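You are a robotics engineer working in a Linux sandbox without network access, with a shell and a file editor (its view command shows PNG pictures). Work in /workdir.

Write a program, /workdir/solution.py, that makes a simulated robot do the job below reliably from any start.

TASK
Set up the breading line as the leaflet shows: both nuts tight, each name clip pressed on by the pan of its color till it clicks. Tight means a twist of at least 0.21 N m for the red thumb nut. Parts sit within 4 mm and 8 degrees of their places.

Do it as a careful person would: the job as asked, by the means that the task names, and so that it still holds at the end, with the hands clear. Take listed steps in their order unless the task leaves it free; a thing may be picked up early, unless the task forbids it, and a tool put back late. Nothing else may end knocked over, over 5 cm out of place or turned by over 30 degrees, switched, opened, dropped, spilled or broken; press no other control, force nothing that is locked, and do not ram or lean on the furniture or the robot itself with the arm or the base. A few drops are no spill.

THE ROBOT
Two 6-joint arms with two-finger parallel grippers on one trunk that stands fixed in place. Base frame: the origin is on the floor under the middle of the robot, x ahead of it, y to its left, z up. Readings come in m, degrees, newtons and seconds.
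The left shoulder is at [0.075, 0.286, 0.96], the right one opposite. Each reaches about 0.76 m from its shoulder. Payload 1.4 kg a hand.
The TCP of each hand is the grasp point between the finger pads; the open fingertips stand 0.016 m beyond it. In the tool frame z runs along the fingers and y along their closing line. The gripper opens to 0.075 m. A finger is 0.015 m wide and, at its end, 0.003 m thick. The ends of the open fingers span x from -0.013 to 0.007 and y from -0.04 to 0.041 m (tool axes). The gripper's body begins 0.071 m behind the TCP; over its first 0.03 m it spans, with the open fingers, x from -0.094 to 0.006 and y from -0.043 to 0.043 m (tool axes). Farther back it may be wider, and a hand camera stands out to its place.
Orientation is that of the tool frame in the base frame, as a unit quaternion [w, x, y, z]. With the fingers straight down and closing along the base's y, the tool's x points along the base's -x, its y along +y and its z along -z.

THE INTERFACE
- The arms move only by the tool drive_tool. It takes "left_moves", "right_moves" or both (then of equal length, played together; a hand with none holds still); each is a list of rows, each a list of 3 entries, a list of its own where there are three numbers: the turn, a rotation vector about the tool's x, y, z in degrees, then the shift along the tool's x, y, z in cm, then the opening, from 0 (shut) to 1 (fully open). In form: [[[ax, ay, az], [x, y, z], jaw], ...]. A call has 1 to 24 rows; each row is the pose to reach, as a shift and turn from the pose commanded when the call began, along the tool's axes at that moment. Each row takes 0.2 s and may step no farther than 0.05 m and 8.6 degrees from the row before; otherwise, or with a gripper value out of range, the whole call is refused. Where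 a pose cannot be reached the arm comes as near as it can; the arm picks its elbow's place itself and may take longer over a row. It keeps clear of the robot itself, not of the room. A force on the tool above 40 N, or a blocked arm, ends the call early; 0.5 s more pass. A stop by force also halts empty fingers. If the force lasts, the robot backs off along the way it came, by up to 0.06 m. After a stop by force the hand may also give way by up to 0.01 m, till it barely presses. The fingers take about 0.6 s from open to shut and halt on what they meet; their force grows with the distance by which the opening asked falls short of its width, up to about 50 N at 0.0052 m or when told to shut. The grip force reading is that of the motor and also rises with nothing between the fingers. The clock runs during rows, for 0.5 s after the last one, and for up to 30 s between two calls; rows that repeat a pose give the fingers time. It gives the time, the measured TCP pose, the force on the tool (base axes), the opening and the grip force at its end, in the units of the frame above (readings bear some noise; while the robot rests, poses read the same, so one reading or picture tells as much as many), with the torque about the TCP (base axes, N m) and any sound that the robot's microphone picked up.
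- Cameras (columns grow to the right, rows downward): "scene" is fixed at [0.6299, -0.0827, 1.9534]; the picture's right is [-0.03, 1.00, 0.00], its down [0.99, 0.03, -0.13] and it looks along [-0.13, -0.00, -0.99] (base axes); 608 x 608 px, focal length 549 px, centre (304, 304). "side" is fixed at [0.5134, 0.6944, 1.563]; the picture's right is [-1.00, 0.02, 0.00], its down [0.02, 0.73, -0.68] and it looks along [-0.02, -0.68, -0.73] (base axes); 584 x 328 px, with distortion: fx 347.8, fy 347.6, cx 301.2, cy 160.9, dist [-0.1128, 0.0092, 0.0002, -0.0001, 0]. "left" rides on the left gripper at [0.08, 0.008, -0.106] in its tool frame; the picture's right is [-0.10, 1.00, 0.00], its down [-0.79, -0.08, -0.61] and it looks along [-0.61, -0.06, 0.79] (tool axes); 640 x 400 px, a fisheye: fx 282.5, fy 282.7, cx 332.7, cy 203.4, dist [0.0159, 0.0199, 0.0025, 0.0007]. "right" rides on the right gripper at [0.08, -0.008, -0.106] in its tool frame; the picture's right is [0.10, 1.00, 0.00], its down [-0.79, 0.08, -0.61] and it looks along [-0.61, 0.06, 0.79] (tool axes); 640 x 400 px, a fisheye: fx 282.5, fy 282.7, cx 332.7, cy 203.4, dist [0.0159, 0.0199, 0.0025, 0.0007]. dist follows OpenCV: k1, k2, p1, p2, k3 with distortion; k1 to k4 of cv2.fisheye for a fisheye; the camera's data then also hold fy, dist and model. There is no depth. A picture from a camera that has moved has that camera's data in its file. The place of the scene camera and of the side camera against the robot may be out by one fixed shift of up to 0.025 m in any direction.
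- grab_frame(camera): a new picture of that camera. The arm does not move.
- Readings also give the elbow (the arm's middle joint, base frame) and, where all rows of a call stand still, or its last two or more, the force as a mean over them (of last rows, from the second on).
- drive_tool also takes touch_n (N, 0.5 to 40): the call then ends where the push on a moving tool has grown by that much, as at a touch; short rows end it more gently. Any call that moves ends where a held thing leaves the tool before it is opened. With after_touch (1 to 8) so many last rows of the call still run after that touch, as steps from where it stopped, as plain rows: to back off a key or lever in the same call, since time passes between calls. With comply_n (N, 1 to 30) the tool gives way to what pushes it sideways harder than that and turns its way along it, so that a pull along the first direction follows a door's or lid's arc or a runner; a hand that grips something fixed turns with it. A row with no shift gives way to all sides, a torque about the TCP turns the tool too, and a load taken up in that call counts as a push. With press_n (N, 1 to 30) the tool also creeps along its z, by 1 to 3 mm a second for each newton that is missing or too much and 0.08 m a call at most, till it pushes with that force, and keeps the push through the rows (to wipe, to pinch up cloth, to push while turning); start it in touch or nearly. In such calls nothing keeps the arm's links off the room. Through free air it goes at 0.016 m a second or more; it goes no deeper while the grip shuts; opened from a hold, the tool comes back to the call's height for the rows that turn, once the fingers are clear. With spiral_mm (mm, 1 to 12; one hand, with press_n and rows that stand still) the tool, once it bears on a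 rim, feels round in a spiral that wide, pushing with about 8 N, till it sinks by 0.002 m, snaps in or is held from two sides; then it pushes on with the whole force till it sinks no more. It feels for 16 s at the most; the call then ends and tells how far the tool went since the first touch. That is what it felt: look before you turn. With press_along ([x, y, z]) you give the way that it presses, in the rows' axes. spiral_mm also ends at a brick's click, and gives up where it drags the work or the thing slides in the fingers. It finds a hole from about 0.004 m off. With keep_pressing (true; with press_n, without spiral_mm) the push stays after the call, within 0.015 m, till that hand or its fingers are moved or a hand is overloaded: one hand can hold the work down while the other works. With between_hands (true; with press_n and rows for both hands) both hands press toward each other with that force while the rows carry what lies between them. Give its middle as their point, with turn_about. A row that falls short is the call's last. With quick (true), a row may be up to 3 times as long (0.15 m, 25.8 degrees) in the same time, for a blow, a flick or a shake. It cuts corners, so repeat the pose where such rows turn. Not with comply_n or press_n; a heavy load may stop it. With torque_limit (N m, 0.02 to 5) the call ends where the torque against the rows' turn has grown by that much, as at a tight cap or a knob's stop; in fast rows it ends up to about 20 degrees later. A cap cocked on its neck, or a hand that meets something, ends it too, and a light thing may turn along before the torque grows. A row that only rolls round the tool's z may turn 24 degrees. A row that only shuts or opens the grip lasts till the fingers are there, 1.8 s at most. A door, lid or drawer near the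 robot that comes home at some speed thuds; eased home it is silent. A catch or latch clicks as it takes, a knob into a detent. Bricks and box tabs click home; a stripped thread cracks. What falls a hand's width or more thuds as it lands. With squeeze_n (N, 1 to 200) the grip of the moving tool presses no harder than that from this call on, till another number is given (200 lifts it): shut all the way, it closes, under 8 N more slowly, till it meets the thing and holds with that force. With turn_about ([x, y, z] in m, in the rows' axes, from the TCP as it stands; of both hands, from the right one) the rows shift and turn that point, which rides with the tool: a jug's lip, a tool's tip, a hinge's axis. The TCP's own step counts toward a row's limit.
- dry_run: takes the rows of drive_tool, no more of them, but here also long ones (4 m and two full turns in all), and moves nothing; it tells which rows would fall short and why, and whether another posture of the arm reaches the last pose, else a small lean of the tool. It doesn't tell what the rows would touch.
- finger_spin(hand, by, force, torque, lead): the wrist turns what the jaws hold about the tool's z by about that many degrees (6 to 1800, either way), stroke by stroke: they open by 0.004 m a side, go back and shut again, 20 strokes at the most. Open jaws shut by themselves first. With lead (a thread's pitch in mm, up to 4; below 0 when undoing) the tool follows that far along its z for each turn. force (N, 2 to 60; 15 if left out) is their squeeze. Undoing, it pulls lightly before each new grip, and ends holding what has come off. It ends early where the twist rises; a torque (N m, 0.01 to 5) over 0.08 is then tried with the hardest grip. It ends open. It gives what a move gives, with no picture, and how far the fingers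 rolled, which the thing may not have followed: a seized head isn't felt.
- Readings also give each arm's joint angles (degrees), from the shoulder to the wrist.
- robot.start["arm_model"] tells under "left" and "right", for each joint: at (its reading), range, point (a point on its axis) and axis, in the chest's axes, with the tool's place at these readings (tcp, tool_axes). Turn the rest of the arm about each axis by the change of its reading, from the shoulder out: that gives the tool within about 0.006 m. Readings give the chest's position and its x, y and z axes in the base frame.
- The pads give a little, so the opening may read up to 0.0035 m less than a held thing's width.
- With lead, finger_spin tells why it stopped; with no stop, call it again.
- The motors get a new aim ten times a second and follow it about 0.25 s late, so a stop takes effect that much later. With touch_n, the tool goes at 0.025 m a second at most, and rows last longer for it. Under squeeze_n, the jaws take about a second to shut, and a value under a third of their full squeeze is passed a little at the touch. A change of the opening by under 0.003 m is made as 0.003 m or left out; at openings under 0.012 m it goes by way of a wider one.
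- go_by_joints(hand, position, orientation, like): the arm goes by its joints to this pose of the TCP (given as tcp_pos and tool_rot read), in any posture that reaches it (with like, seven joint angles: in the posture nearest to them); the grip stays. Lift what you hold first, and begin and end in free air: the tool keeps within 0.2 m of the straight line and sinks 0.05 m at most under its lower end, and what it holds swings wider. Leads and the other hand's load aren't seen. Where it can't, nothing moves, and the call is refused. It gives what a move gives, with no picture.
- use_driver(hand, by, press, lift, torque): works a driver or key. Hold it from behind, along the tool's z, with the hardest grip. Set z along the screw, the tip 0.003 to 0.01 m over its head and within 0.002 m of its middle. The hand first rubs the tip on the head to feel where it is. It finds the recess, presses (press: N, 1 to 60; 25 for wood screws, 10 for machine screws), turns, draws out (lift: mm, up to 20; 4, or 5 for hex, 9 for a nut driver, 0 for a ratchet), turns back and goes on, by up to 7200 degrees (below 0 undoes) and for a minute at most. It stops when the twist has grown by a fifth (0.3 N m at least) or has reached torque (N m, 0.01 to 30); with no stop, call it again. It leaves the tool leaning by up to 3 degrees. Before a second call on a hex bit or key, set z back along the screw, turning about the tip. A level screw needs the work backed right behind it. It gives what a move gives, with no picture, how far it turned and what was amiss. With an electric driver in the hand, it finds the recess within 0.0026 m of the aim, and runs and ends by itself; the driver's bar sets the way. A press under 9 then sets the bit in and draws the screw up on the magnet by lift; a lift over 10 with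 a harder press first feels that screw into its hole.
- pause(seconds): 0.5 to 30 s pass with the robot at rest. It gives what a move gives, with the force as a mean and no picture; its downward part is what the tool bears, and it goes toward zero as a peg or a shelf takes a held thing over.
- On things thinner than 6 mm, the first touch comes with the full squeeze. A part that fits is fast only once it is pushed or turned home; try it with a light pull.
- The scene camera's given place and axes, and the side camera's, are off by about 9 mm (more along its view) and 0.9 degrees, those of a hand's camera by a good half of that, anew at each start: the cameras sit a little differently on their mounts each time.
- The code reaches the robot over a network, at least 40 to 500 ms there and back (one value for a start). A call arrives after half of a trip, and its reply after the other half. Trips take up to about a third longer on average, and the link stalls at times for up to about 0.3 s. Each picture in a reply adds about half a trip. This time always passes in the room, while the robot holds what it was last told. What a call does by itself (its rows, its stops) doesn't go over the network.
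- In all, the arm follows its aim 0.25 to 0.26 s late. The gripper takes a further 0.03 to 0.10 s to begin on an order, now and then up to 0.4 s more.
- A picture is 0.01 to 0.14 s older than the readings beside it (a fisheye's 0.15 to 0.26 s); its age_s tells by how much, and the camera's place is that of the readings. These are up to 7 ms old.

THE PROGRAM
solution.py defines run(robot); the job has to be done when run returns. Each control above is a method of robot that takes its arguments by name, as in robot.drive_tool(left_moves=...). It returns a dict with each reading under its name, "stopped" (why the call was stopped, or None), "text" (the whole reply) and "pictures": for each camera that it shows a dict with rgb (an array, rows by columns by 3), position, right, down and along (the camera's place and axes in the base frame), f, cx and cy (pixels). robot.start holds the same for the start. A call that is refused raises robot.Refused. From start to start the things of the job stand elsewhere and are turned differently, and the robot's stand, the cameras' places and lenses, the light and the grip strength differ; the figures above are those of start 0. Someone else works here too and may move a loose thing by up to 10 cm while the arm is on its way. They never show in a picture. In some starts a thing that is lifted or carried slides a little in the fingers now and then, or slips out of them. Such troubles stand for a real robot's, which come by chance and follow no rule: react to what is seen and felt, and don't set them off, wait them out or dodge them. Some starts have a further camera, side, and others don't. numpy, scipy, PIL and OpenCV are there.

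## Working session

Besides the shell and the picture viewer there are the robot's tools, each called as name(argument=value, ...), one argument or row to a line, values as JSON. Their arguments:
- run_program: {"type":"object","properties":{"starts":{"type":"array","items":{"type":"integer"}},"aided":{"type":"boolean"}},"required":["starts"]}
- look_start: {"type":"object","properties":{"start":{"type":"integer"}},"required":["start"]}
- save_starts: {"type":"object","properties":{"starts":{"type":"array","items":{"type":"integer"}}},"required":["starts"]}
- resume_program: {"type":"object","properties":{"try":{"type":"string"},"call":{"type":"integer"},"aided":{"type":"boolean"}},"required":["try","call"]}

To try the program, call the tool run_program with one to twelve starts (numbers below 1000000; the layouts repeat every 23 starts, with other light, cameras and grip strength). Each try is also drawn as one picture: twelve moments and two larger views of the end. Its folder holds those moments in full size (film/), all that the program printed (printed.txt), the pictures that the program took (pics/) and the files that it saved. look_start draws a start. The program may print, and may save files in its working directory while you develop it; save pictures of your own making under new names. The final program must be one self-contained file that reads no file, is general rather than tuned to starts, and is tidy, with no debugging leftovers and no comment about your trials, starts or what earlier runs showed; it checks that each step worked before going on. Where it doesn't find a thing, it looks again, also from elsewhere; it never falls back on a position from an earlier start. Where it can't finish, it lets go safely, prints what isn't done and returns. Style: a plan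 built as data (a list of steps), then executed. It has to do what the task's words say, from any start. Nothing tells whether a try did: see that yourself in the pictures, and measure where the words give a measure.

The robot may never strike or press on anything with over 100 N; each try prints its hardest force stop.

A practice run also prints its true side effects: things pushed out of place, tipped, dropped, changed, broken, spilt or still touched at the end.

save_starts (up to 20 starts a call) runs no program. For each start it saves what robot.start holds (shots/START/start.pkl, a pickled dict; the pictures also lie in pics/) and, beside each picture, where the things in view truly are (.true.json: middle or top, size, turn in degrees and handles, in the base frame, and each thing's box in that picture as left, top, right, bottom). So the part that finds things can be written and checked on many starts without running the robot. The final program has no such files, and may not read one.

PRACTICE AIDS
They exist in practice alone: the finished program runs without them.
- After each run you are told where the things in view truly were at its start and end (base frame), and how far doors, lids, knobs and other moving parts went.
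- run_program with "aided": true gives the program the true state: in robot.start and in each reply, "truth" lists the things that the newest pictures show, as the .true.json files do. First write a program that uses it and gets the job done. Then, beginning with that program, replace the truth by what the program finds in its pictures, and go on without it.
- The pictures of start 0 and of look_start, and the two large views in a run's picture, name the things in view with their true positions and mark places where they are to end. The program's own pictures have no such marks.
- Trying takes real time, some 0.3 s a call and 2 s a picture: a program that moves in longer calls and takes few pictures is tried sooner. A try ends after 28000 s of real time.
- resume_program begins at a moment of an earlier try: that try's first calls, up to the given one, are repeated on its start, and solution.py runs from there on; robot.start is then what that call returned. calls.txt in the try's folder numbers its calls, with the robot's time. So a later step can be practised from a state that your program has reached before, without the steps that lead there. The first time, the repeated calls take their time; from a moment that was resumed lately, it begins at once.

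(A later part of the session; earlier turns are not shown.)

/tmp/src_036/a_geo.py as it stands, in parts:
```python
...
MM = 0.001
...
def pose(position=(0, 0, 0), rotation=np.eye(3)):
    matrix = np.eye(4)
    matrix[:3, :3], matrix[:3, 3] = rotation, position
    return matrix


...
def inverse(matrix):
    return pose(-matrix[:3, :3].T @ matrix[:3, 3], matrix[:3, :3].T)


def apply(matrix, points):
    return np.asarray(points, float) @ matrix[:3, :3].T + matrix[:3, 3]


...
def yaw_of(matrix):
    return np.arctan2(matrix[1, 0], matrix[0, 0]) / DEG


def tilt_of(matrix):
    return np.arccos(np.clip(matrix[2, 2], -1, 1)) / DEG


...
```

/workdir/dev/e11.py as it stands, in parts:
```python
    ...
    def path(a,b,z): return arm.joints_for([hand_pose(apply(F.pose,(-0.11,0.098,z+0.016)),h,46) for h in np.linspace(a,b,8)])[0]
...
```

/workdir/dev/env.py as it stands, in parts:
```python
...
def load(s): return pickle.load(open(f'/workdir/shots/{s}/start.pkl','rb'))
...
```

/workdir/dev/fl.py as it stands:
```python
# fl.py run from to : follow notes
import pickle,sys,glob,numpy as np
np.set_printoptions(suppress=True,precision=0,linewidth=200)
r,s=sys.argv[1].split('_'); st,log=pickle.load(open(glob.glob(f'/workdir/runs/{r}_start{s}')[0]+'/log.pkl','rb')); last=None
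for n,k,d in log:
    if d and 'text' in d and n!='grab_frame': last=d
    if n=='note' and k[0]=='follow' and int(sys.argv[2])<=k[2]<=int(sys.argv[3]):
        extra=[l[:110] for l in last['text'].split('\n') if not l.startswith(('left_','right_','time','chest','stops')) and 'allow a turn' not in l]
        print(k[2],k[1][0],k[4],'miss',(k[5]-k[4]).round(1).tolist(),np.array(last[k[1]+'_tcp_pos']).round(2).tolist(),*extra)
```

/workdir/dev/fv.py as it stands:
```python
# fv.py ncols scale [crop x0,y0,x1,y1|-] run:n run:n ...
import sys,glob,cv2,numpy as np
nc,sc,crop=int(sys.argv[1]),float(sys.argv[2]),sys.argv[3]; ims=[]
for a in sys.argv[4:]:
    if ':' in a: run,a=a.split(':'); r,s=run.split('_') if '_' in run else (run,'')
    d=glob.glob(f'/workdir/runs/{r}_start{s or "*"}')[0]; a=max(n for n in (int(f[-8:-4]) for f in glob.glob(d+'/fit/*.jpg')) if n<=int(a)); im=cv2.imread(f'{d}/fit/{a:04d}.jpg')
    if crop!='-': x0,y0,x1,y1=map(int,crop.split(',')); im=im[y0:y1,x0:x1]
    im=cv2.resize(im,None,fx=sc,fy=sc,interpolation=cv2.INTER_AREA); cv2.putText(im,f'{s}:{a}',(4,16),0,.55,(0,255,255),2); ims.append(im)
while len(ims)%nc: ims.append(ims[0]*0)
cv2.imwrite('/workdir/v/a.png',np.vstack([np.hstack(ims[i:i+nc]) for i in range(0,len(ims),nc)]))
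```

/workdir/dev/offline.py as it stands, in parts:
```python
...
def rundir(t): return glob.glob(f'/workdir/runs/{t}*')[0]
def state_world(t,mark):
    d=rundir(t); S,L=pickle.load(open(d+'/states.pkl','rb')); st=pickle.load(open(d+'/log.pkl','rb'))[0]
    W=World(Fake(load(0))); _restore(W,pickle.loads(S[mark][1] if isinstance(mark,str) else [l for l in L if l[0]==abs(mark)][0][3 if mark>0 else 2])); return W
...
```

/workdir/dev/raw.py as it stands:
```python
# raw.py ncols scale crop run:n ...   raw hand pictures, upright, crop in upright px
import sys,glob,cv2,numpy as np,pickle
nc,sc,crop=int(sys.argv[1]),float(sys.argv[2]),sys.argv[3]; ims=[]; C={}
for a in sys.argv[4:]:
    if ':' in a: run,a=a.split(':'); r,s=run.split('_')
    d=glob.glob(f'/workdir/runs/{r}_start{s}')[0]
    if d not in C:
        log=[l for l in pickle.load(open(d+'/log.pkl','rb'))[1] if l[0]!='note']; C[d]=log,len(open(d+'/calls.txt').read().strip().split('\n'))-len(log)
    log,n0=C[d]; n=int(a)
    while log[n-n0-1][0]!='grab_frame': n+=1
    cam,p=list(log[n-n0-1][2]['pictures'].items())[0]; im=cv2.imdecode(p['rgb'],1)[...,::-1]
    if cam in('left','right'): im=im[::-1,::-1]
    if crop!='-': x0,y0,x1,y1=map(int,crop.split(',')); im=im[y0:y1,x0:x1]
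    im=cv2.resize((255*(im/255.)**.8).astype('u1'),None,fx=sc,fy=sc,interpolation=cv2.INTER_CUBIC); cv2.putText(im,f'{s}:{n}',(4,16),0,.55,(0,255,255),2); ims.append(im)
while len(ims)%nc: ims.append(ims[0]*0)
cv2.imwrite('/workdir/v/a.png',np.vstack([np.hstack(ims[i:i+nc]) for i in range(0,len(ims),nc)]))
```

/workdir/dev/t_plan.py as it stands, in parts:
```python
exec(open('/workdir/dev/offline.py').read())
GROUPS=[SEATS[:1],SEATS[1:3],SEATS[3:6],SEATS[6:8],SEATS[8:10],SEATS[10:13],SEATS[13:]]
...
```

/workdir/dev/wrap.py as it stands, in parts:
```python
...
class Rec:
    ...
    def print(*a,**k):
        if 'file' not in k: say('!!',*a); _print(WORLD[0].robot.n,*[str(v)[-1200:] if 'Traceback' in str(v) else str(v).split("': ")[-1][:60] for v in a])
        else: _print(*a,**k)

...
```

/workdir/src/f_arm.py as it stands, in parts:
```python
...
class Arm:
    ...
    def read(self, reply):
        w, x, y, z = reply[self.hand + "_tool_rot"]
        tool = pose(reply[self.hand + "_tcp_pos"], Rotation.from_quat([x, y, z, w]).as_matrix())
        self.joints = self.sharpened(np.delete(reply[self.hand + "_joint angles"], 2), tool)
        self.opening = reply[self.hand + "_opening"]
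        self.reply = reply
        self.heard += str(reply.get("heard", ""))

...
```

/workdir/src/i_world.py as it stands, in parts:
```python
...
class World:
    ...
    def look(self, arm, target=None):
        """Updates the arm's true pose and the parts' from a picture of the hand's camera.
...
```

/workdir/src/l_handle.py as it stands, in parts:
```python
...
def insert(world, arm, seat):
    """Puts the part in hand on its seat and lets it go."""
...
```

```bash
cd /workdir && export OMP_NUM_THREADS=1 OPENBLAS_NUM_THREADS=1; cat > dev/tx.py <<'E'
# tx.py run from to : reply texts (non reading lines)
import pickle,sys,glob,numpy as np
r,s=sys.argv[1].split('_'); d0=glob.glob(f'/workdir/runs/{r}_start{s}')[0]; st,log=pickle.load(open(d0+'/log.pkl','rb'))
log=[l for l in log if l[0]!='note']; n0=len(open(d0+'/calls.txt').read().strip().split('\n'))-len(log)
for n in range(int(sys.argv[2]),int(sys.argv[3])+1):
    if n-n0-1>=len(log): break
    name,k,d=log[n-n0-1]
    if name=='grab_frame': print(n,'pic'); continue
    h='left' if 'left_moves' in k or k.get('hand')=='left' else 'right'
    extra=[l[:260] for l in d['text'].split('\n') if not l.startswith(('left_','right_','time','chest','stops')) and 'allow a turn' not in l]
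    print(n,name[:5],h[0],len(k.get(h+'_moves',[])),d[h+'_tcp_pos'],np.delete(d[h+'_joint angles'],2).tolist(),'F',d[h+'_ft_force'],'o',d[h+'_opening'],*extra)
E
python dev/tx.py 037_43 1053 1066; echo; python dev/tx.py 037_23 22 29; echo;  python dev/tx.py 037_33 144 166
```

```text
1053 pic
1054 drive l 4 [0.6519, 0.1141, 0.8682] [21.8, 49.0, 76.3, 1.4, 113.0, 26.7] F [9.0, -2.1, 6.7] o 0.038
1055 drive l 2 [0.6509, 0.1168, 0.8677] [21.7, 49.0, 76.2, 2.1, 113.4, 26.7] F [3.9, -0.8, 6.7] o 0.0462
1056 drive l 10 [0.6403, 0.1222, 0.8774] [21.6, 48.1, 72.2, 12.0, 113.5, 26.7] F [9.5, -2.5, 4.0] o 0.0465
1057 drive l 24 [0.2902, 0.5342, 0.9832] [-42.7, 17.5, 83.1, 74.5, 97.1, 5.7] F [4.3, 3.3, 2.2] o 0.046
1058 drive l 12 [0.172, 0.5266, 1.0219] [-62.2, 7.8, 87.1, 87.1, 92.3, -0.3] F [3.2, 3.9, 2.3] o 0.046 left hand out of reach, approached as far as the arm can: row 6 (row 6: joint 4 at its end (1 is at the shoulder); short by 0.024 m and 4.0 degrees)
1059 go_by l 0 [0.1723, 0.5261, 1.0212] [-62.1, 7.8, 87.3, 87.0, 92.2, -0.4] F [0.2, -0.7, -0.8] o 0.046
1060 drive l 7 [0.1719, 0.5259, 1.0212] [-62.1, 7.8, 87.3, 87.1, 92.2, -0.4] F [0.1, 0.6, -0.2] o 0.046 left hand out of reach, approached as far as the arm can: row 1 (row 1: joint 4 at its end (1 is at the shoulder); short by 0.007 m and 2.0 degrees)
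1061 go_by l 0 [0.1723, 0.526, 1.0212] [-62.1, 7.8, 87.3, 87.0, 92.2, -0.4] F [0.4, -0.4, -0.9] o 0.046
1062 drive l 7 [0.1721, 0.5258, 1.0212] [-62.1, 7.8, 87.3, 87.1, 92.2, -0.4] F [2.3, 0.7, 1.4] o 0.046 left hand out of reach, approached as far as the arm can: row 1 (row 1: joint 4 at its end (1 is at the shoulder); short by 0.007 m and 2.0 degrees)
1063 go_by l 0 [0.1724, 0.5259, 1.0211] [-62.1, 7.8, 87.3, 87.0, 92.2, -0.4] F [1.0, 0.5, -0.4] o 0.046
1064 drive l 7 [0.1723, 0.5256, 1.0211] [-62.0, 7.8, 87.3, 87.1, 92.2, -0.4] F [0.4, 0.2, 1.8] o 0.046 left hand out of reach, approached as far as the arm can: row 1 (row 1: joint 4 at its end (1 is at the shoulder); short by 0.007 m and 2.0 degrees)
1065 go_by l 0 [0.1725, 0.5258, 1.0211] [-62.0, 7.8, 87.3, 87.0, 92.2, -0.4] F [0.7, 0.0, -0.4] o 0.046
1066 drive l 7 [0.1722, 0.5255, 1.021] [-62.0, 7.8, 87.3, 87.1, 92.2, -0.4] F [-0.2, 0.8, 1.3] o 0.046 left hand out of reach, approached as far as the arm can: row 1 (row 1: joint 4 at its end (1 is at the shoulder); short by 0.007 m and 2.0 degrees)

22 drive l 24 [0.5058, 0.1385, 0.9561] [15.7, 51.9, 34.6, 83.9, 86.8, 35.1] F [-8.6, 2.1, -3.0] o 0.0751
23 drive l 12 [0.4389, -0.044, 0.9116] [37.5, 65.7, 19.0, 85.0, 85.8, 43.2] F [-0.5, 0.1, 0.8] o 0.0751 left hand out of reach, approached as far as the arm can: row 7 (row 7: joint 4 at its end (1 is at the shoulder); short by 0.01 m and 1.0 degrees)
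24 go_by l 0 [0.4392, -0.0443, 0.912] [37.5, 65.6, 19.0, 84.9, 85.8, 43.3] F [1.1, 0.0, 0.4] o 0.0751
25 drive l 4 [0.4392, -0.0443, 0.912] [37.5, 65.6, 19.0, 84.9, 85.9, 43.3] F [-0.6, 0.4, -0.6] o 0.0751
26 drive l 2 [0.4392, -0.0443, 0.912] [37.5, 65.6, 19.0, 84.9, 85.9, 43.3] F [-0.3, -0.5, -0.5] o 0.0751
27 drive l 9 [0.4353, -0.0408, 0.91] [37.5, 64.7, 21.3, 84.8, 85.8, 43.3] F [-1.9, 0.7, 0.3] o 0.0751
28 drive l 24 [0.3502, 0.5211, 1.0367] [-39.4, 21.4, 65.1, 81.6, 88.9, 13.3] F [3.5, 3.2, 4.4] o 0.0751
29 drive l 12 [0.1308, 0.5687, 1.0578] [-75.2, 0.8, 85.0, 80.4, 90.1, -0.1] F [0.3, 2.3, 0.5] o 0.0751

144 drive r 24 [0.4931, -0.1756, 0.8752] [11.6, 33.5, 85.6, 45.8, 65.5, -58.1] F [5.1, 0.8, -0.6] o 0.015
145 drive r 9 [0.4619, -0.1187, 0.8417] [18.5, 34.1, 93.1, 39.9, 60.9, -70.3] F [-0.1, 0.4, -0.7] o 0.015
146 pic
147 drive r 12 [0.4634, -0.1143, 0.8384] [18.7, 34.2, 94.1, 37.4, 60.3, -69.3] F [-0.5, -1.5, 8.3] o 0.0153
148 drive r 11 [0.4633, -0.114, 0.8376] [18.4, 34.6, 93.7, 37.8, 59.5, -69.3] F [-1.1, -2.6, 10.1] o 0.0153
149 drive r 11 [0.4632, -0.114, 0.8369] [18.4, 35.0, 93.1, 38.6, 59.4, -69.7] F [-1.8, -2.6, 10.1] o 0.0153
150 drive r 10 [0.4628, -0.1137, 0.8371] [18.5, 33.6, 95.7, 35.6, 59.5, -69.6] F [-1.0, -3.6, 13.8] o 0.0153
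151 drive r 11 [0.463, -0.1136, 0.8368] [18.6, 34.0, 95.0, 36.3, 59.6, -69.3] F [-2.0, -4.2, 14.0] o 0.0153
152 drive r 10 [0.4629, -0.1128, 0.8364] [18.6, 34.6, 94.0, 37.4, 59.6, -69.7] F [-1.9, -4.4, 16.3] o 0.0153
153 drive r 10 [0.4632, -0.1129, 0.8354] [18.5, 35.5, 92.7, 38.8, 59.3, -69.9] F [-2.7, -4.2, 18.0] o 0.0153
154 drive r 10 [0.4626, -0.1129, 0.8357] [18.7, 34.0, 95.3, 35.9, 59.7, -69.6] F [-3.1, -5.4, 18.0] o 0.0153
155 drive r 10 [0.4644, -0.1098, 0.8356] [18.6, 35.1, 93.6, 37.2, 58.7, -70.0] F [-1.4, -3.8, 18.4] o 0.0153
156 pic
157 drive r 13 [0.4645, -0.109, 0.8343] [18.7, 35.2, 93.7, 36.9, 58.8, -70.0] F [-2.2, -5.9, 24.1] o 0.0153
158 drive r 13 [0.4645, -0.1086, 0.8333] [18.9, 35.9, 92.7, 37.9, 59.1, -69.9] F [-3.9, -6.9, 27.2] o 0.0156
159 drive r 12 [0.4633, -0.1095, 0.8305] [18.6, 35.8, 93.6, 37.0, 58.4, -69.9] F [-3.1, -6.9, 30.2] o 0.0156
160 drive r 12 [0.462, -0.11, 0.8262] [18.7, 37.0, 92.4, 38.4, 58.8, -69.9] F [-3.2, -7.3, 31.5] o 0.0156
161 drive r 10 [0.4627, -0.1094, 0.8279] [19.0, 35.3, 95.2, 35.0, 59.4, -69.9] F [-7.3, -7.8, 31.8] o 0.0156
162 drive r 11 [0.4689, -0.1041, 0.8391] [18.8, 35.2, 93.1, 36.3, 57.7, -69.9] F [4.1, 0.8, 6.7] o 0.0153 stopped in row 9 (right hand): the force on the tool passed its limit at 40 N (the readings are from after the stop); the commanded pose is now the measured one
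163 go_by r 0 [0.4692, -0.1044, 0.8403] [18.7, 35.0, 93.1, 36.3, 57.6, -69.9] F [-0.9, -0.9, 3.0] o 0.0153
164 drive r 4 [0.4684, -0.1025, 0.8347] [18.9, 35.7, 93.4, 35.5, 57.7, -69.9] F [-5.0, -7.1, 24.1] o 0.0153
165 drive r 2 [0.475, -0.0972, 0.8352] [19.0, 36.0, 93.1, 33.5, 56.8, -69.9] F [-4.1, -6.0, 21.7] o 0.0234
166 drive r 9 [0.4783, -0.0901, 0.8375] [19.7, 36.3, 92.6, 32.7, 56.7, -69.9] F [-3.8, -5.6, 16.7] o 0.0234
```

```bash
cd /workdir && export OMP_NUM_THREADS=1 OPENBLAS_NUM_THREADS=1; python dev/fv.py 2 0.62 - 037_33:24 037_33:146 037_33:156 037_33:176 037_33:204 037_33:247; python dev/fl.py 037_33 144 162
```

```text
145 r [ 19.  34.  94.  39.  61. -70.] miss [-0.2, 0.3, -0.6, 0.4, -0.1, -0.2] [0.46, -0.12, 0.84]
147 r [ 19.  36.  96.  36.  60. -70.] miss [-0.3, -1.5, -1.5, 1.7, 0.5, 0.3] [0.46, -0.11, 0.84]
148 r [ 19.  37.  94.  37.  59. -69.] miss [-0.3, -2.0, -0.4, 0.4, 0.3, 0.2] [0.46, -0.11, 0.84]
149 r [ 19.  37.  94.  38.  59. -70.] miss [-0.4, -1.6, -0.6, 0.4, -0.1, 0.4] [0.46, -0.11, 0.84]
150 r [ 19.  35.  97.  35.  60. -70.] miss [-0.5, -1.4, -1.0, 0.9, -0.6, -0.1] [0.46, -0.11, 0.84]
151 r [ 19.  36.  96.  36.  60. -69.] miss [-0.5, -1.6, -0.7, 0.7, -0.4, -0.2] [0.46, -0.11, 0.84]
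152 r [ 19.  36.  95.  37.  60. -70.] miss [-0.2, -1.3, -1.0, 0.8, -0.1, 0.2] [0.46, -0.11, 0.84]
153 r [ 19.  37.  94.  38.  59. -70.] miss [-0.1, -1.1, -1.3, 1.0, 0.3, 0.3] [0.46, -0.11, 0.84]
154 r [ 19.  35.  96.  36.  60. -70.] miss [-0.3, -1.5, -0.6, 0.3, -0.2, 0.1] [0.46, -0.11, 0.84]
155 r [ 19.  36.  95.  36.  59. -70.] miss [-0.1, -0.7, -1.7, 0.9, -0.5, -0.1] [0.46, -0.11, 0.84]
157 r [ 19.  37.  96.  34.  60. -70.] miss [-0.5, -2.2, -1.9, 2.4, -1.0, -0.1] [0.46, -0.11, 0.83]
158 r [ 19.  38.  94.  37.  60. -70.] miss [-0.3, -2.4, -1.0, 1.1, -0.7, 0.1] [0.46, -0.11, 0.83]
159 r [ 19.  38.  95.  35.  59. -70.] miss [-0.3, -1.7, -1.6, 1.7, -0.6, 0.4] [0.46, -0.11, 0.83]
160 r [ 19.  38.  94.  37.  60. -70.] miss [-0.5, -1.3, -1.2, 1.4, -0.9, 0.2] [0.46, -0.11, 0.83]
161 r [ 19.  37.  96.  34.  60. -70.] miss [-0.2, -1.7, -0.9, 0.9, -0.5, 0.0] [0.46, -0.11, 0.83]
```

View /workdir/v/a.png

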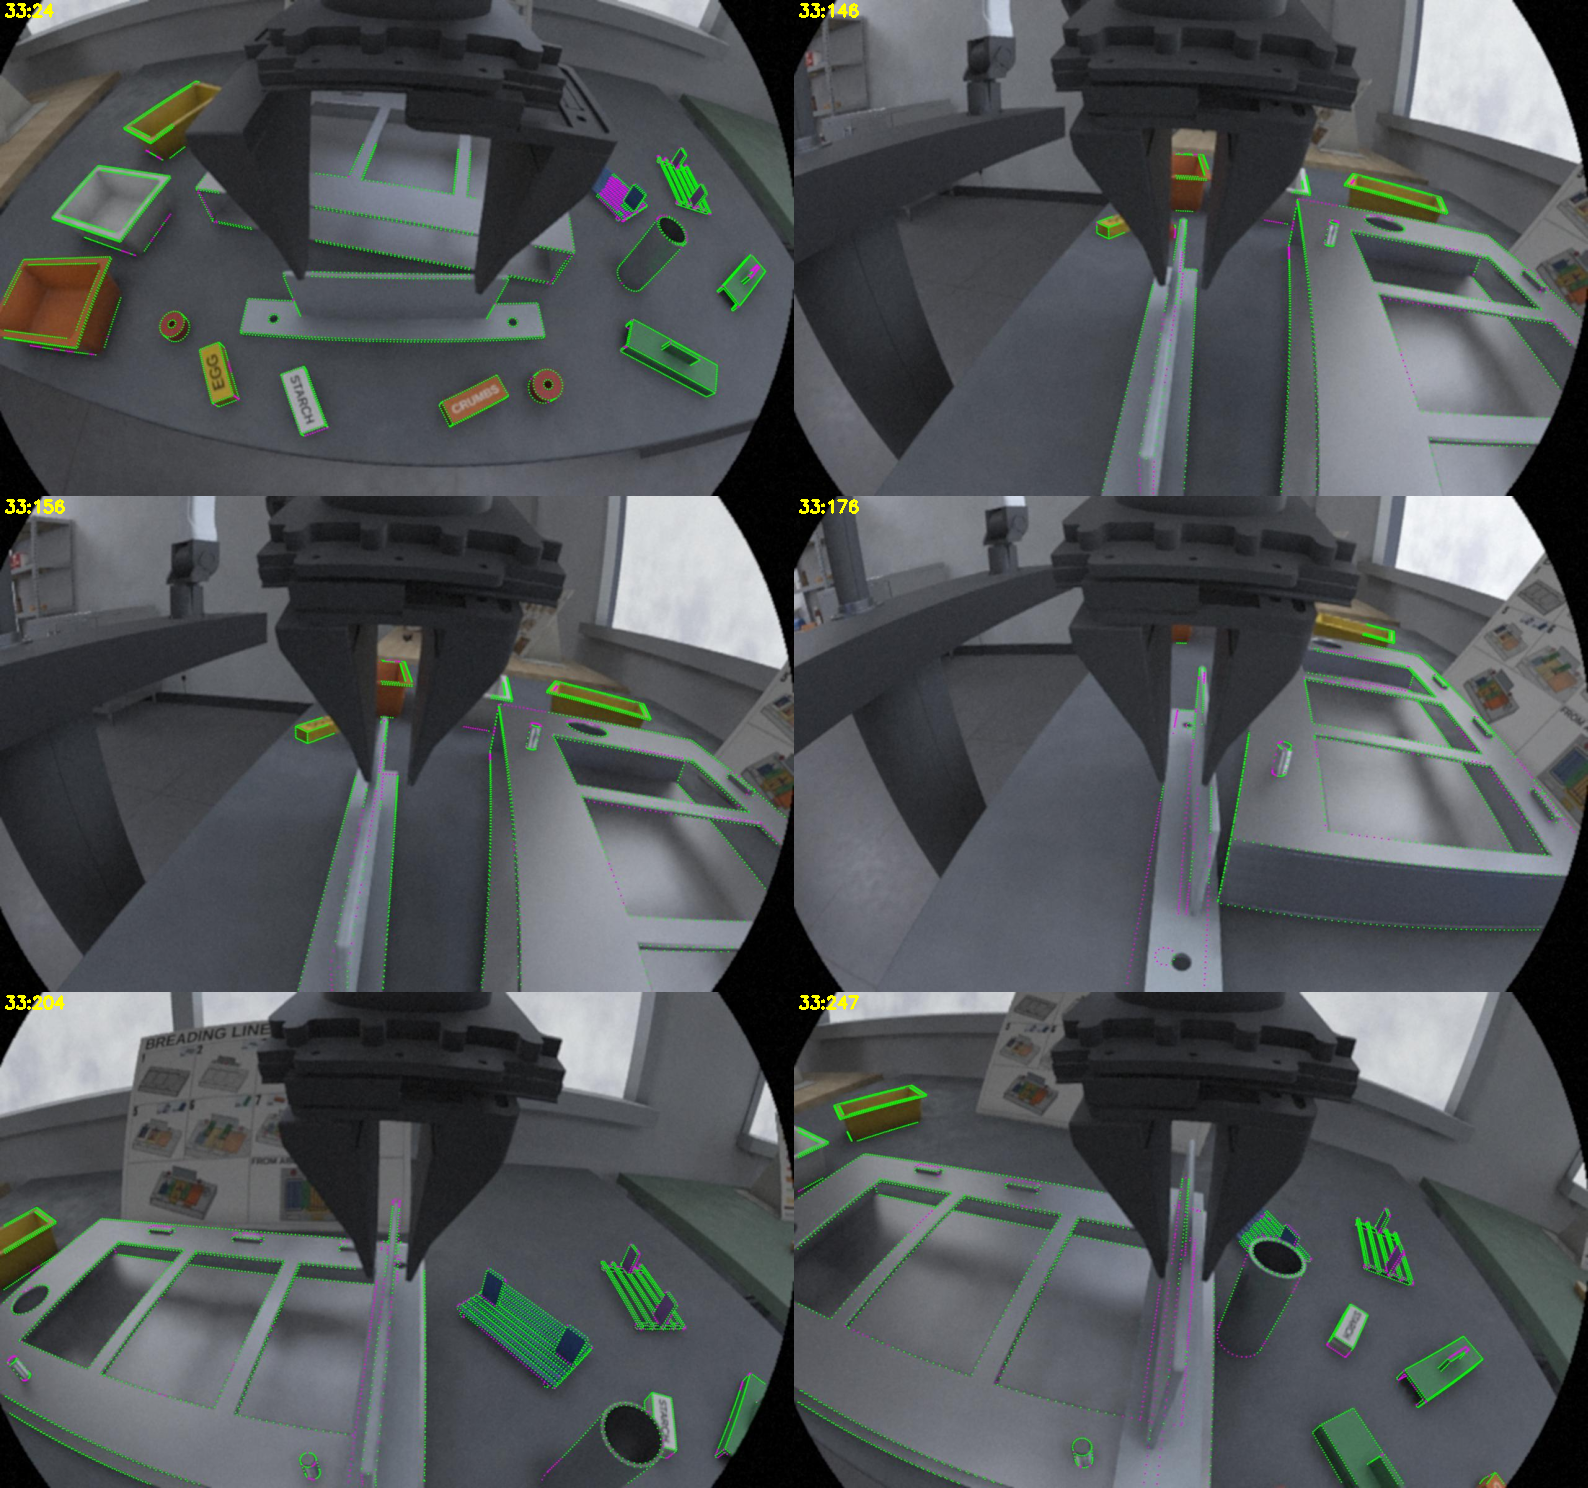

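```bash
cd /workdir && export OMP_NUM_THREADS=1 OPENBLAS_NUM_THREADS=1; cat dev/offline.py; cat > dev/t_rel.py <<'E'
import sys; sys.path.insert(0,'/workdir/dev')
from offline import *
run=sys.argv[1]; name=sys.argv[2]
for n in map(int,sys.argv[3:]):
  for after in (0,1):
    w,arm=state_world(run,n,after)
    p=w.parts[name]; t=inverse(p.pose)@arm.tool
    tips=apply(t,np.array([[0,s*arm.opening/2,0.016] for s in(-1,1)]))/MM
    print(n,after,'tcp',(t[:3,3]/MM).round(1),'tips',tips.round(1).tolist(),'part',(p.pose[:3,3]/MM).round(1),'yaw %.1f tilt %.1f'%(yaw_of(p.pose),tilt_of(p.pose)),'sd',(np.sqrt(np.diag(p.cov))[:3]/MM).round(1),'bias',arm.bias.round(1))
E
```

```text
exec(open('/workdir/dev/env.py').read())
LEAF=pickle.load(open('/workdir/leaf.pkl','rb'))
def truth_world(s):
    st=load(s); R=Fake(st); W=World(R); th=truth(s)
    for p in W.parts.values():
        o=[o for o in th if o['name']==tname(p.name)][0]; th.remove(o); p.pose=true_pose(o)
    W.leaflet=LEAF[s%23]
    return W
def _restore(world,st):
    arms={a.hand:a for a in world.arms}; vars(world).update(st['world'])
    for n,d in st['parts'].items():
        p=world.parts[n]; vars(p).update(d); p.holder=arms.get(p.holder); p.seat=None if p.seat is None else SEATS[p.seat]
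    for h,d in st['arms'].items():
        a=arms[h]; vars(a).update(d); a.load=world.parts.get(a.load)
def rundir(t): return glob.glob(f'/workdir/runs/{t}*')[0]
def state_world(t,mark):
    d=rundir(t); S,L=pickle.load(open(d+'/states.pkl','rb')); st=pickle.load(open(d+'/log.pkl','rb'))[0]
    W=World(Fake(load(0))); _restore(W,pickle.loads(S[mark][1] if isinstance(mark,str) else [l for l in L if l[0]==abs(mark)][0][3 if mark>0 else 2])); return W
def pictures(t,n0=None):
    d=rundir(t); st,log=pickle.load(open(d+'/log.pkl','rb')); total=len(open(d+'/calls.txt').read().strip().split('\n')); n=total-sum(l[0]!='note' for l in log); P={}
    for name,k,r in log:
        if name=='note': continue
        n+=1
        if name=='grab_frame': P[n]=list(r['pictures'].values())[0]; P[n]['rgb']=cv2.imdecode(P[n]['rgb'],1)
    return P
```

```bash
cd /workdir && export OMP_NUM_THREADS=1 OPENBLAS_NUM_THREADS=1; cat > dev/t_rel.py <<'E'
# t_rel.py run part look... : tool relative to part before/after looks
import sys
exec(open('/workdir/dev/offline.py').read())
run=sys.argv[1].replace('_','_start'); name=sys.argv[2]
S,L=pickle.load(open(rundir(run)+'/states.pkl','rb'))
for n in map(int,sys.argv[3:]):
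  for after in (-1,1):
    w=state_world(run,n*after); arm=[a for a in w.arms if a.hand==[l[1] for l in L if l[0]==n][0]][0]
    p=w.parts[name]; t=inverse(p.pose)@arm.tool
    tips=apply(t,np.array([[0,s*arm.opening/2,0.016] for s in(-1,1)]))/MM
    print(n,after,'tips',tips.round(1).tolist(),'part',(p.pose[:3,3]/MM).round(1).tolist(),'yaw %.1f tilt %.1f'%(yaw_of(p.pose),tilt_of(p.pose)),'sd',(np.sqrt(np.diag(p.cov))[:3]/MM).round(1).tolist(),'bias',arm.bias.round(1).tolist())
E
python dev/t_rel.py 037_33 guard 24 146 156 172 176 185 187 189 197 199 204 245 247; python dev/raw.py 3 3 270,130,400,300 037_33:146 156 176
```

```text
24 -1 tips [[32.9, -52.6, 163.6], [-41.9, -47.2, 163.5]] part [469.2, -88.9, 740.3] yaw -86.1 tilt 0.2 sd [0.2, 0.3, 0.3] bias [-0.1, 0.2, -0.3, 0.2, -0.0, -0.1]
24 1 tips [[30.8, -51.9, 162.4], [-44.0, -46.7, 162.6]] part [469.5, -88.8, 740.3] yaw -86.0 tilt 0.2 sd [0.2, 0.2, 0.3] bias [-0.1, 0.2, -0.3, 0.2, -0.0, -0.1]
146 -1 tips [[-2.3, 15.9, 81.7], [-2.3, 0.9, 81.7]] part [471.1, -86.6, 740.1] yaw -85.9 tilt 0.0 sd [0.6, 0.6, 0.2] bias [0.1, -0.5, 0.2, -0.4, -0.1, -0.0]
146 1 tips [[2.3, 18.4, 83.0], [2.3, 3.4, 82.9]] part [470.4, -86.3, 740.2] yaw -86.1 tilt 0.2 sd [0.4, 0.4, 0.2] bias [0.1, -0.5, 0.2, -0.4, -0.1, -0.0]
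156 -1 tips [[-6.6, 21.6, 76.5], [-6.5, 6.3, 76.2]] part [470.4, -86.3, 740.2] yaw -86.1 tilt 0.2 sd [0.4, 0.4, 0.2] bias [1.1, 4.1, 1.6, -3.1, 0.2, -0.5]
156 1 tips [[-4.9, 21.1, 80.9], [-5.0, 5.8, 80.6]] part [471.6, -86.4, 740.2] yaw -86.1 tilt 0.2 sd [0.3, 0.4, 0.2] bias [1.1, 4.1, 1.6, -3.1, 0.2, -0.5]
172 -1 tips [[55.8, -9.5, 50.5], [56.4, -24.7, 52.0]] part [490.4, -175.4, 740.0] yaw -88.2 tilt 0.1 sd [3.0, 3.0, 0.3] bias [0.5, 2.0, 0.3, -0.9, 0.3, -0.2]
172 1 tips [[52.9, -11.4, 46.1], [53.6, -26.6, 47.5]] part [491.6, -175.0, 740.2] yaw -87.8 tilt 0.3 sd [1.0, 1.2, 0.3] bias [0.5, 2.0, 0.3, -0.9, 0.3, -0.2]
176 -1 tips [[57.1, 14.0, 78.9], [57.0, -1.3, 78.9]] part [491.6, -175.0, 740.2] yaw -87.8 tilt 0.3 sd [1.0, 1.2, 0.3] bias [0.1, 0.1, 0.1, -0.8, 0.2, -0.3]
176 1 tips [[58.6, 9.5, 81.0], [58.7, -5.8, 81.1]] part [494.8, -173.2, 740.3] yaw -88.3 tilt 0.2 sd [0.6, 0.8, 0.3] bias [0.1, 0.1, 0.1, -0.8, 0.2, -0.3]
185 -1 tips [[0.8, -3.3, 88.7], [0.9, 12.0, 88.5]] part [494.8, -173.2, 740.3] yaw -88.3 tilt 0.2 sd [3.0, 3.0, 0.3] bias [-0.1, -0.1, 0.3, -0.3, 0.1, -0.4]
185 1 tips [[-7.0, -2.4, 87.5], [-6.2, 12.9, 87.5]] part [496.0, -177.3, 740.2] yaw -85.8 tilt 0.6 sd [0.9, 1.0, 0.3] bias [-0.1, -0.1, 0.3, -0.3, 0.1, -0.4]
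187 -1 tips [[2.9, -1.7, 76.8], [2.8, 13.6, 76.8]] part [496.0, -177.3, 740.2] yaw -85.8 tilt 0.6 sd [0.9, 1.0, 0.3] bias [-0.0, -0.3, 0.3, -0.2, 0.1, -0.2]
187 1 tips [[2.5, -3.0, 77.8], [2.5, 12.3, 77.6]] part [495.9, -177.5, 740.0] yaw -85.7 tilt 0.4 sd [0.5, 0.6, 0.3] bias [-0.0, -0.3, 0.3, -0.2, 0.1, -0.2]
189 -1 tips [[1.6, -1.6, 54.9], [1.6, 13.7, 54.9]] part [495.9, -177.5, 740.0] yaw -85.7 tilt 0.4 sd [0.5, 0.6, 0.3] bias [-0.0, -0.3, 0.2, -0.0, 0.1, -0.0]
189 1 tips [[2.0, -2.6, 55.2], [1.9, 12.7, 55.1]] part [496.1, -177.6, 739.9] yaw -85.6 tilt 0.3 sd [0.3, 0.5, 0.2] bias [-0.0, -0.3, 0.2, -0.0, 0.1, -0.0]
197 -1 tips [[66.9, 108.4, 118.7], [63.4, 109.2, 118.8]] part [494.7, -177.8, 752.5] yaw -86.2 tilt 0.3 sd [0.3, 0.7, 1.3] bias [0.0, -0.5, -0.6, 0.2, 0.1, -0.0]
197 1 tips [[1.7, 5.0, 55.1], [1.7, 8.6, 55.1]] part [600.2, -243.1, 815.3] yaw -8.2 tilt 1.0 sd [0.6, 0.1, 0.6] bias [0.0, -0.5, -0.6, 0.2, 0.1, -0.0]
199 -1 tips [[8.2, 9.6, 50.5], [8.2, 13.2, 50.5]] part [600.2, -243.1, 815.3] yaw -8.2 tilt 1.0 sd [0.6, 0.1, 0.6] bias [0.0, -0.6, -0.1, -0.3, 0.1, -0.0]
199 1 tips [[1.7, 4.9, 56.0], [1.7, 8.5, 56.0]] part [607.1, -238.2, 809.9] yaw -7.7 tilt 0.4 sd [0.6, 0.1, 0.5] bias [0.0, -0.6, -0.1, -0.3, 0.1, -0.0]
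204 -1 tips [[-0.9, 0.7, 88.1], [-0.9, 14.2, 88.1]] part [607.6, -240.7, 796.7] yaw -7.9 tilt 0.0 sd [2.0, 2.0, 2.0] bias [-0.0, -0.2, 0.2, -0.2, 0.2, -0.1]
204 1 tips [[0.5, -1.1, 83.5], [0.6, 12.4, 84.0]] part [605.8, -241.3, 801.2] yaw -7.6 tilt 2.0 sd [0.8, 0.3, 1.0] bias [-0.0, -0.2, 0.2, -0.2, 0.2, -0.1]
245 -1 tips [[0.2, -4.0, 92.5], [0.2, 11.6, 92.6]] part [465.2, -307.0, 798.0] yaw 6.2 tilt 2.2 sd [1.3, 0.3, 0.2] bias [0.1, -0.2, -0.2, 0.0, 0.1, 0.1]
245 1 tips [[1.7, -7.4, 115.8], [1.6, 8.1, 117.6]] part [479.2, -312.1, 776.7] yaw 5.8 tilt 10.4 sd [1.0, 0.1, 1.1] bias [0.1, -0.2, -0.2, 0.0, 0.1, 0.1]
247 -1 tips [[4.7, -4.9, 80.2], [4.7, 10.7, 80.2]] part [479.2, -312.1, 776.7] yaw 5.8 tilt 10.4 sd [1.0, 0.1, 1.1] bias [0.1, -0.1, -0.1, -0.1, 0.0, 0.1]
247 1 tips [[3.8, -5.6, 81.6], [3.9, 10.0, 81.7]] part [479.3, -311.2, 775.1] yaw 6.0 tilt 10.4 sd [0.8, 0.2, 0.9] bias [0.1, -0.1, -0.1, -0.1, 0.0, 0.1]
```

View /workdir/v/a.png

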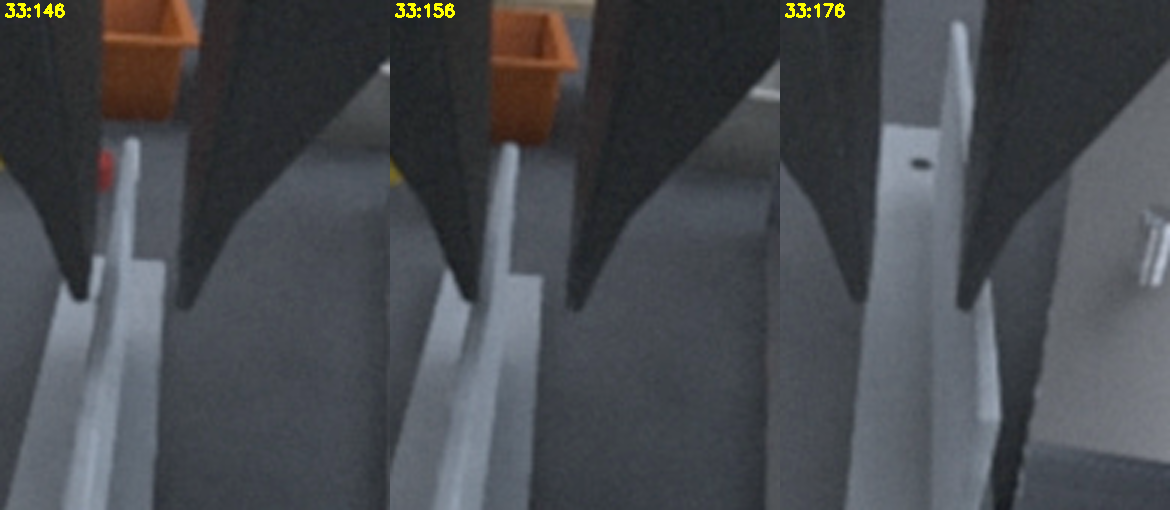

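```bash
cd /workdir && export OMP_NUM_THREADS=1 OPENBLAS_NUM_THREADS=1; grep -l "left the tool\|leaves the tool" runs/*/trace.txt; grep -h -B4 -A8 "STOP.*held" runs/*/trace.txt | cut -c1-170 | head -60; cat > /tmp/st.py <<'E'
import pickle,glob,numpy as np
np.set_printoptions(suppress=True,precision=1,linewidth=200)
B=[];F=[];W=[]
for d in sorted(glob.glob('/workdir/runs/03[3-7]_*')):
    try: st,log=pickle.load(open(d+'/log.pkl','rb'))
    except Exception: continue
    last=None
    for n,k,r in log:
        if r and n!='grab_frame' and 'text' in r: last=r
        if n=='note' and k[0]=='follow':
            B.append(k[6]); F.append(last[k[1]+'_ft_force']); W.append((d[-11:],k[2]))
B=np.array(B);F=np.array(F); print(len(B))
for p in (0.1,1,5,50,95,99,99.9): print(p,np.percentile(B,p,axis=0),np.percentile(F,p,axis=0))
big=[w for w,f in zip(W,F) if f[2]>9]; print(len(big)); 
import itertools
for k,g in itertools.groupby(big,lambda w:w[0]): print(k,[w[1] for w in g][:40])
E
python /tmp/st.py
```

```text
runs/029_start17/trace.txt
runs/035_start7/trace.txt
             look 314 [ 2.7 -0.8  1.9 -0.2 -0.6 -0.2] frame 0.00/0 orange pan 0.75/273
             look 316 [ 2.4 -0.7  1.6 -0.2 -0.5 -0.2] frame 0.00/0 orange pan 0.73/257
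             look 319 [ 0.7  0.1  0.3  0.1 -0.2  0. ] frame 0.00/0 orange pan 0.73/231
 319  723s   pick -> open 8.3 off [-0.2 -0.   4.2  0.3 -4.6 -0.3] 0.73/231
!!   STOP 320 stopped in row 21 (left hand): the held thing left the tool; the commanded pose is now the measured one
!! pans: the left arm was stopped: stopped in row 21 (left hand): the held thing left the tool; the commanded pose is now the measured one
 321  730s recover 
 328  742s   recover -> 0.88 0.18 0.56 0.75 0.76 0.84 0.83 0.89 0.88 0.73 0.85 0.95 0.77
!! NOT DONE pans
 328  742s move draining grid right p28 h1 t0 cost 7.3 spot 0.42 -0.01 0.74
             look 332 [-0.6 -0.3  2.8  0.2  0.   0.4] frame 0.69/289 draining grid 0.65/580
             look 334 [-0.5  0.1  1.9  0.2  0.1  0.4] frame 0.72/268 draining grid 0.66/608
             look 336 [-0.5 -0.4  1.3  0.3  0.1  0.3] frame 0.77/260 draining grid 0.66/603
--
             look 203 [ 0.1  0.8  0.  -0.1 -0.1  0. ] frame 0.46/480 orange pan 0.74/273
             look 205 [ 0.3  0.3  0.  -0.1 -0.1  0. ] frame 0.46/451 orange pan 0.73/254
             look 208 [ 0.1  1.1  0.5 -0.  -0.   0.1] frame 0.45/501 orange pan 0.75/246
 208  524s   pick -> open 8.4 off [-1.2  0.2 -1.  -5.3  0.4  0.1] 0.75/246
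!! STOP 209 stopped in row 7 (left hand): the held thing left the tool; the commanded pose is now the 
!! pans: the left arm was stopped: stopped in row 7 (left hand): the held thing left the tool; the commanded pose is now the measured one
 210  530s recover 
 216  543s   recover -> 0.86 0.81 0.83 0.76 0.82 0.77 0.77 0.81 0.86 0.84
 216  543s move orange pan left p35 h13 t0 cost 2.5 seat
             look 219 [ 0.5  0.2  1.3  0.1 -0.1 -0.1] frame 0.45/509 orange pan 0.76/300
             look 221 [ 0.3  0.6  1.1  0.1 -0.  -0.1] frame 0.45/485 orange pan 0.75/275
             look 223 [ 0.1  0.7  0.9  0.  -0.1  0. ] frame 0.42/445 orange pan 0.73/254
             look 227 [-0.   0.5  1.2  0.   0.1  0. ] frame 0.46/492 orange pan 0.73/246
2341
0.1 [ -1.3 -12.   -2.7 -30.6 -19.  -25.4] [-10.2  -6.9  -4.1]
1 [ -0.2  -1.5  -1.4 -24.2  -6.9  -9.5] [-8.  -3.8 -3.2]
5 [-0.1 -1.  -0.8 -2.1 -1.3 -0.5] [-5.1 -2.1 -2.1]
50 [ 0.  -0.2 -0.2 -0.2 -0.  -0. ] [-0.2  0.  -0.3]
95 [0.4 0.7 0.7 0.4 0.4 0.2] [4.1 2.3 2.9]
99 [35.2  3.8 21.1  3.3  1.1  0.4] [6.8 4.6 7.6]
99.9 [49.6  7.6 37.3 13.9  3.   0.9] [ 9.1  6.6 29.2]
18
035_start17 [63, 65, 66]
037_start33 [148, 149, 150, 151, 152, 153, 154, 155, 157, 158, 159, 160, 161, 166]
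037_start43 [1051]
```

```bash
cd /workdir && cp -r src /tmp/src_037 && cat src/b_shapes.py | sed -n 1,98p && sed -n 1,30p src/a_geo.py && grep -n "^def \|^class " src/a_geo.py
```

```text
# ---------------------------------------------------------------- shapes of the parts

def ring(x, y, z, radius, count=32):
    angle = np.linspace(0, 2 * np.pi, count + 1)
    return np.c_[x + radius * np.cos(angle), y + radius * np.sin(angle), np.full(count + 1, z)]


def rounded(half_x, half_y, z, radius):
    """The four straight sides of a rectangle with rounded corners."""
    sides = [[(s * half_x, radius - half_y, z), (s * half_x, half_y - radius, z)] for s in (-1, 1)]
    return sides + [[(radius - half_x, s * half_y, z), (half_x - radius, s * half_y, z)] for s in (-1, 1)]


class Shape:
    """A rigid thing, given in mm: boxes (x0, x1, y0, y1, z0, z1) whose edges show, upright posts
    (x, y, radius, z0, z1), further lines, and blocks that only hide what lies behind them."""

    def __init__(self, boxes=(), posts=(), lines=(), blocks=(), spacing=2.0):
        self.posts = np.reshape(posts, (-1, 5)) * MM
        solids = np.reshape(list(boxes) + list(blocks), (-1, 3, 2)) * MM
        self.low, self.high = solids[:, :, 0], solids[:, :, 1]
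        self.spacing = spacing * MM
        edges = [self._box_edges(box) for box in solids[:len(boxes)]]
        rims = [ring(x, y, z, radius) for x, y, radius, *ends in posts for z in ends]
        for line in list(lines) + rims:
            line = np.array(line) * MM
            edges += [self._samples(a, b) for a, b in zip(line, line[1:])]
        self.points = np.vstack([points for points, _ in edges])
        self.steps = np.vstack([steps for _, steps in edges])
        self.bounds = np.array([self.points.min(0), self.points.max(0)])

    def _samples(self, start, end):
        count = max(1, round(float(length(end - start)) / self.spacing))
        step = (end - start) / count
        return start + np.outer(np.arange(count) + 0.5, step), np.tile(step, (count, 1))

    def _box_edges(self, box):
        """Samples of a box's edges, without those that lie flush with or inside other boxes."""
        points, steps = [], []
        for axis, side_a, side_b in itertools.product(range(3), (0, 1), (0, 1)):
            a, b = (axis + 1) % 3, (axis + 2) % 3
            ends = np.zeros((2, 3))
            ends[:, axis], ends[:, a], ends[:, b] = box[axis], box[a, side_a], box[b, side_b]
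            along, step = self._samples(*ends)
            filled = sum(self.distance(along + 1e-4 * (i * np.eye(3)[a] + j * np.eye(3)[b])) < 0
                         for i in (-1, 1) for j in (-1, 1))
            points.append(along[filled == 1])
            steps.append(step[filled == 1])
        return np.vstack(points), np.vstack(steps)

    def distance(self, points):
        """The distance of points from the solid, below zero inside it."""
        points = points[:, None]
        beyond = np.maximum(self.low - points, points - self.high)
        x, y, radius, bottom, top = self.posts.T
        radial = np.hypot(points[..., 0] - x, points[..., 1] - y) - radius
        axial = np.maximum(bottom - points[..., 2], points[..., 2] - top)
        parts = [length(np.maximum(b, 0)) + np.minimum(b.max(-1), 0)
                 for b in (beyond, np.stack([radial, axial], -1))]
        return np.hstack(parts).min(1)

    def edges(self, eye):
        """Edge samples and their steps, with the outlines of the posts as seen from eye."""
        points, steps = [self.points], [self.steps]
        for x, y, radius, bottom, top in self.posts:
            toward = eye[:2] - (x, y)
            spread = np.arccos(min(1.0, radius / length(toward)))
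            for angle in np.arctan2(toward[1], toward[0]) + np.array([-spread, spread]):
                foot = np.array([x + radius * np.cos(angle), y + radius * np.sin(angle), bottom])
                along, step = self._samples(foot, foot + EZ * (top - bottom))
                points.append(along)
                steps.append(step)
        return np.vstack(points), np.vstack(steps)

    def hides(self, eye, points, margin=-0.2 * MM):
        """Whether the solid, grown by margin, lies between eye and each of the points."""
        rays = points - eye
        rays[np.abs(rays) < 1e-9] = 1e-9
        hidden = np.zeros(len(points), bool)
        near = np.flatnonzero(crosses(eye, rays, self.bounds[:1] - 0.01, self.bounds[1:] + 0.01)[:, 0])
        rays = rays[near]
        hit = crosses(eye, rays, self.low - margin, self.high + margin).any(1)
        for x, y, radius, bottom, top in self.posts:
            spans = np.clip((np.array([[bottom - margin], [top + margin]]) - eye[2]) / rays[:, 2], 0, 1)
            first, last = spans.min(0), spans.max(0)
            offset = eye[:2] - (x, y)
            closest = np.clip(-(rays[:, :2] @ offset) / (rays[:, :2] ** 2).sum(1), first, last)
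            hit |= (last > first) & (length(offset + closest[:, None] * rays[:, :2]) < radius + margin)
        hidden[near] = hit
        return hidden


def crosses(eye, rays, low, high):
    """For each ray from eye and each box, whether the ray enters the box before its own end."""
    a, b = (low - eye) / rays[:, None], (high - eye) / rays[:, None]
    return np.maximum(np.minimum(a, b).max(-1), 0) < np.minimum(np.maximum(a, b).min(-1), 1)


"""Sets up the breading line as its leaflet shows, with two soft arms and their cameras."""
import collections
import copy
import functools
import itertools

import cv2
import numpy as np
from scipy.linalg import block_diag
from scipy.spatial.transform import Rotation

MM = 0.001
DEG = np.pi / 180
TABLE = 0.74
EX, EY, EZ = np.eye(3)


# ---------------------------------------------------------------- geometry

def turn(vector):
    """The rotation matrix of a rotation vector in radians."""
    return cv2.Rodrigues(np.asarray(vector, float))[0]


def turn_vector(matrix):
    return Rotation.from_matrix(matrix).as_rotvec()


def rot_x(degrees):
    return turn(EX * degrees * DEG)
20:def turn(vector):
25:def turn_vector(matrix):
29:def rot_x(degrees):
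33:def rot_y(degrees):
37:def rot_z(degrees):
41:def pose(position=(0, 0, 0), rotation=np.eye(3)):
47:def flat_pose(x, y, yaw, z=TABLE):
51:def inverse(matrix):
55:def apply(matrix, points):
59:def nudge(matrix, step):
64:def raised(matrix, height):
68:def gap(target, start):
73:def yaw_of(matrix):
77:def tilt_of(matrix):
81:def wrap(degrees, period=360):
85:def length(vector):
89:def unit(vector):
```

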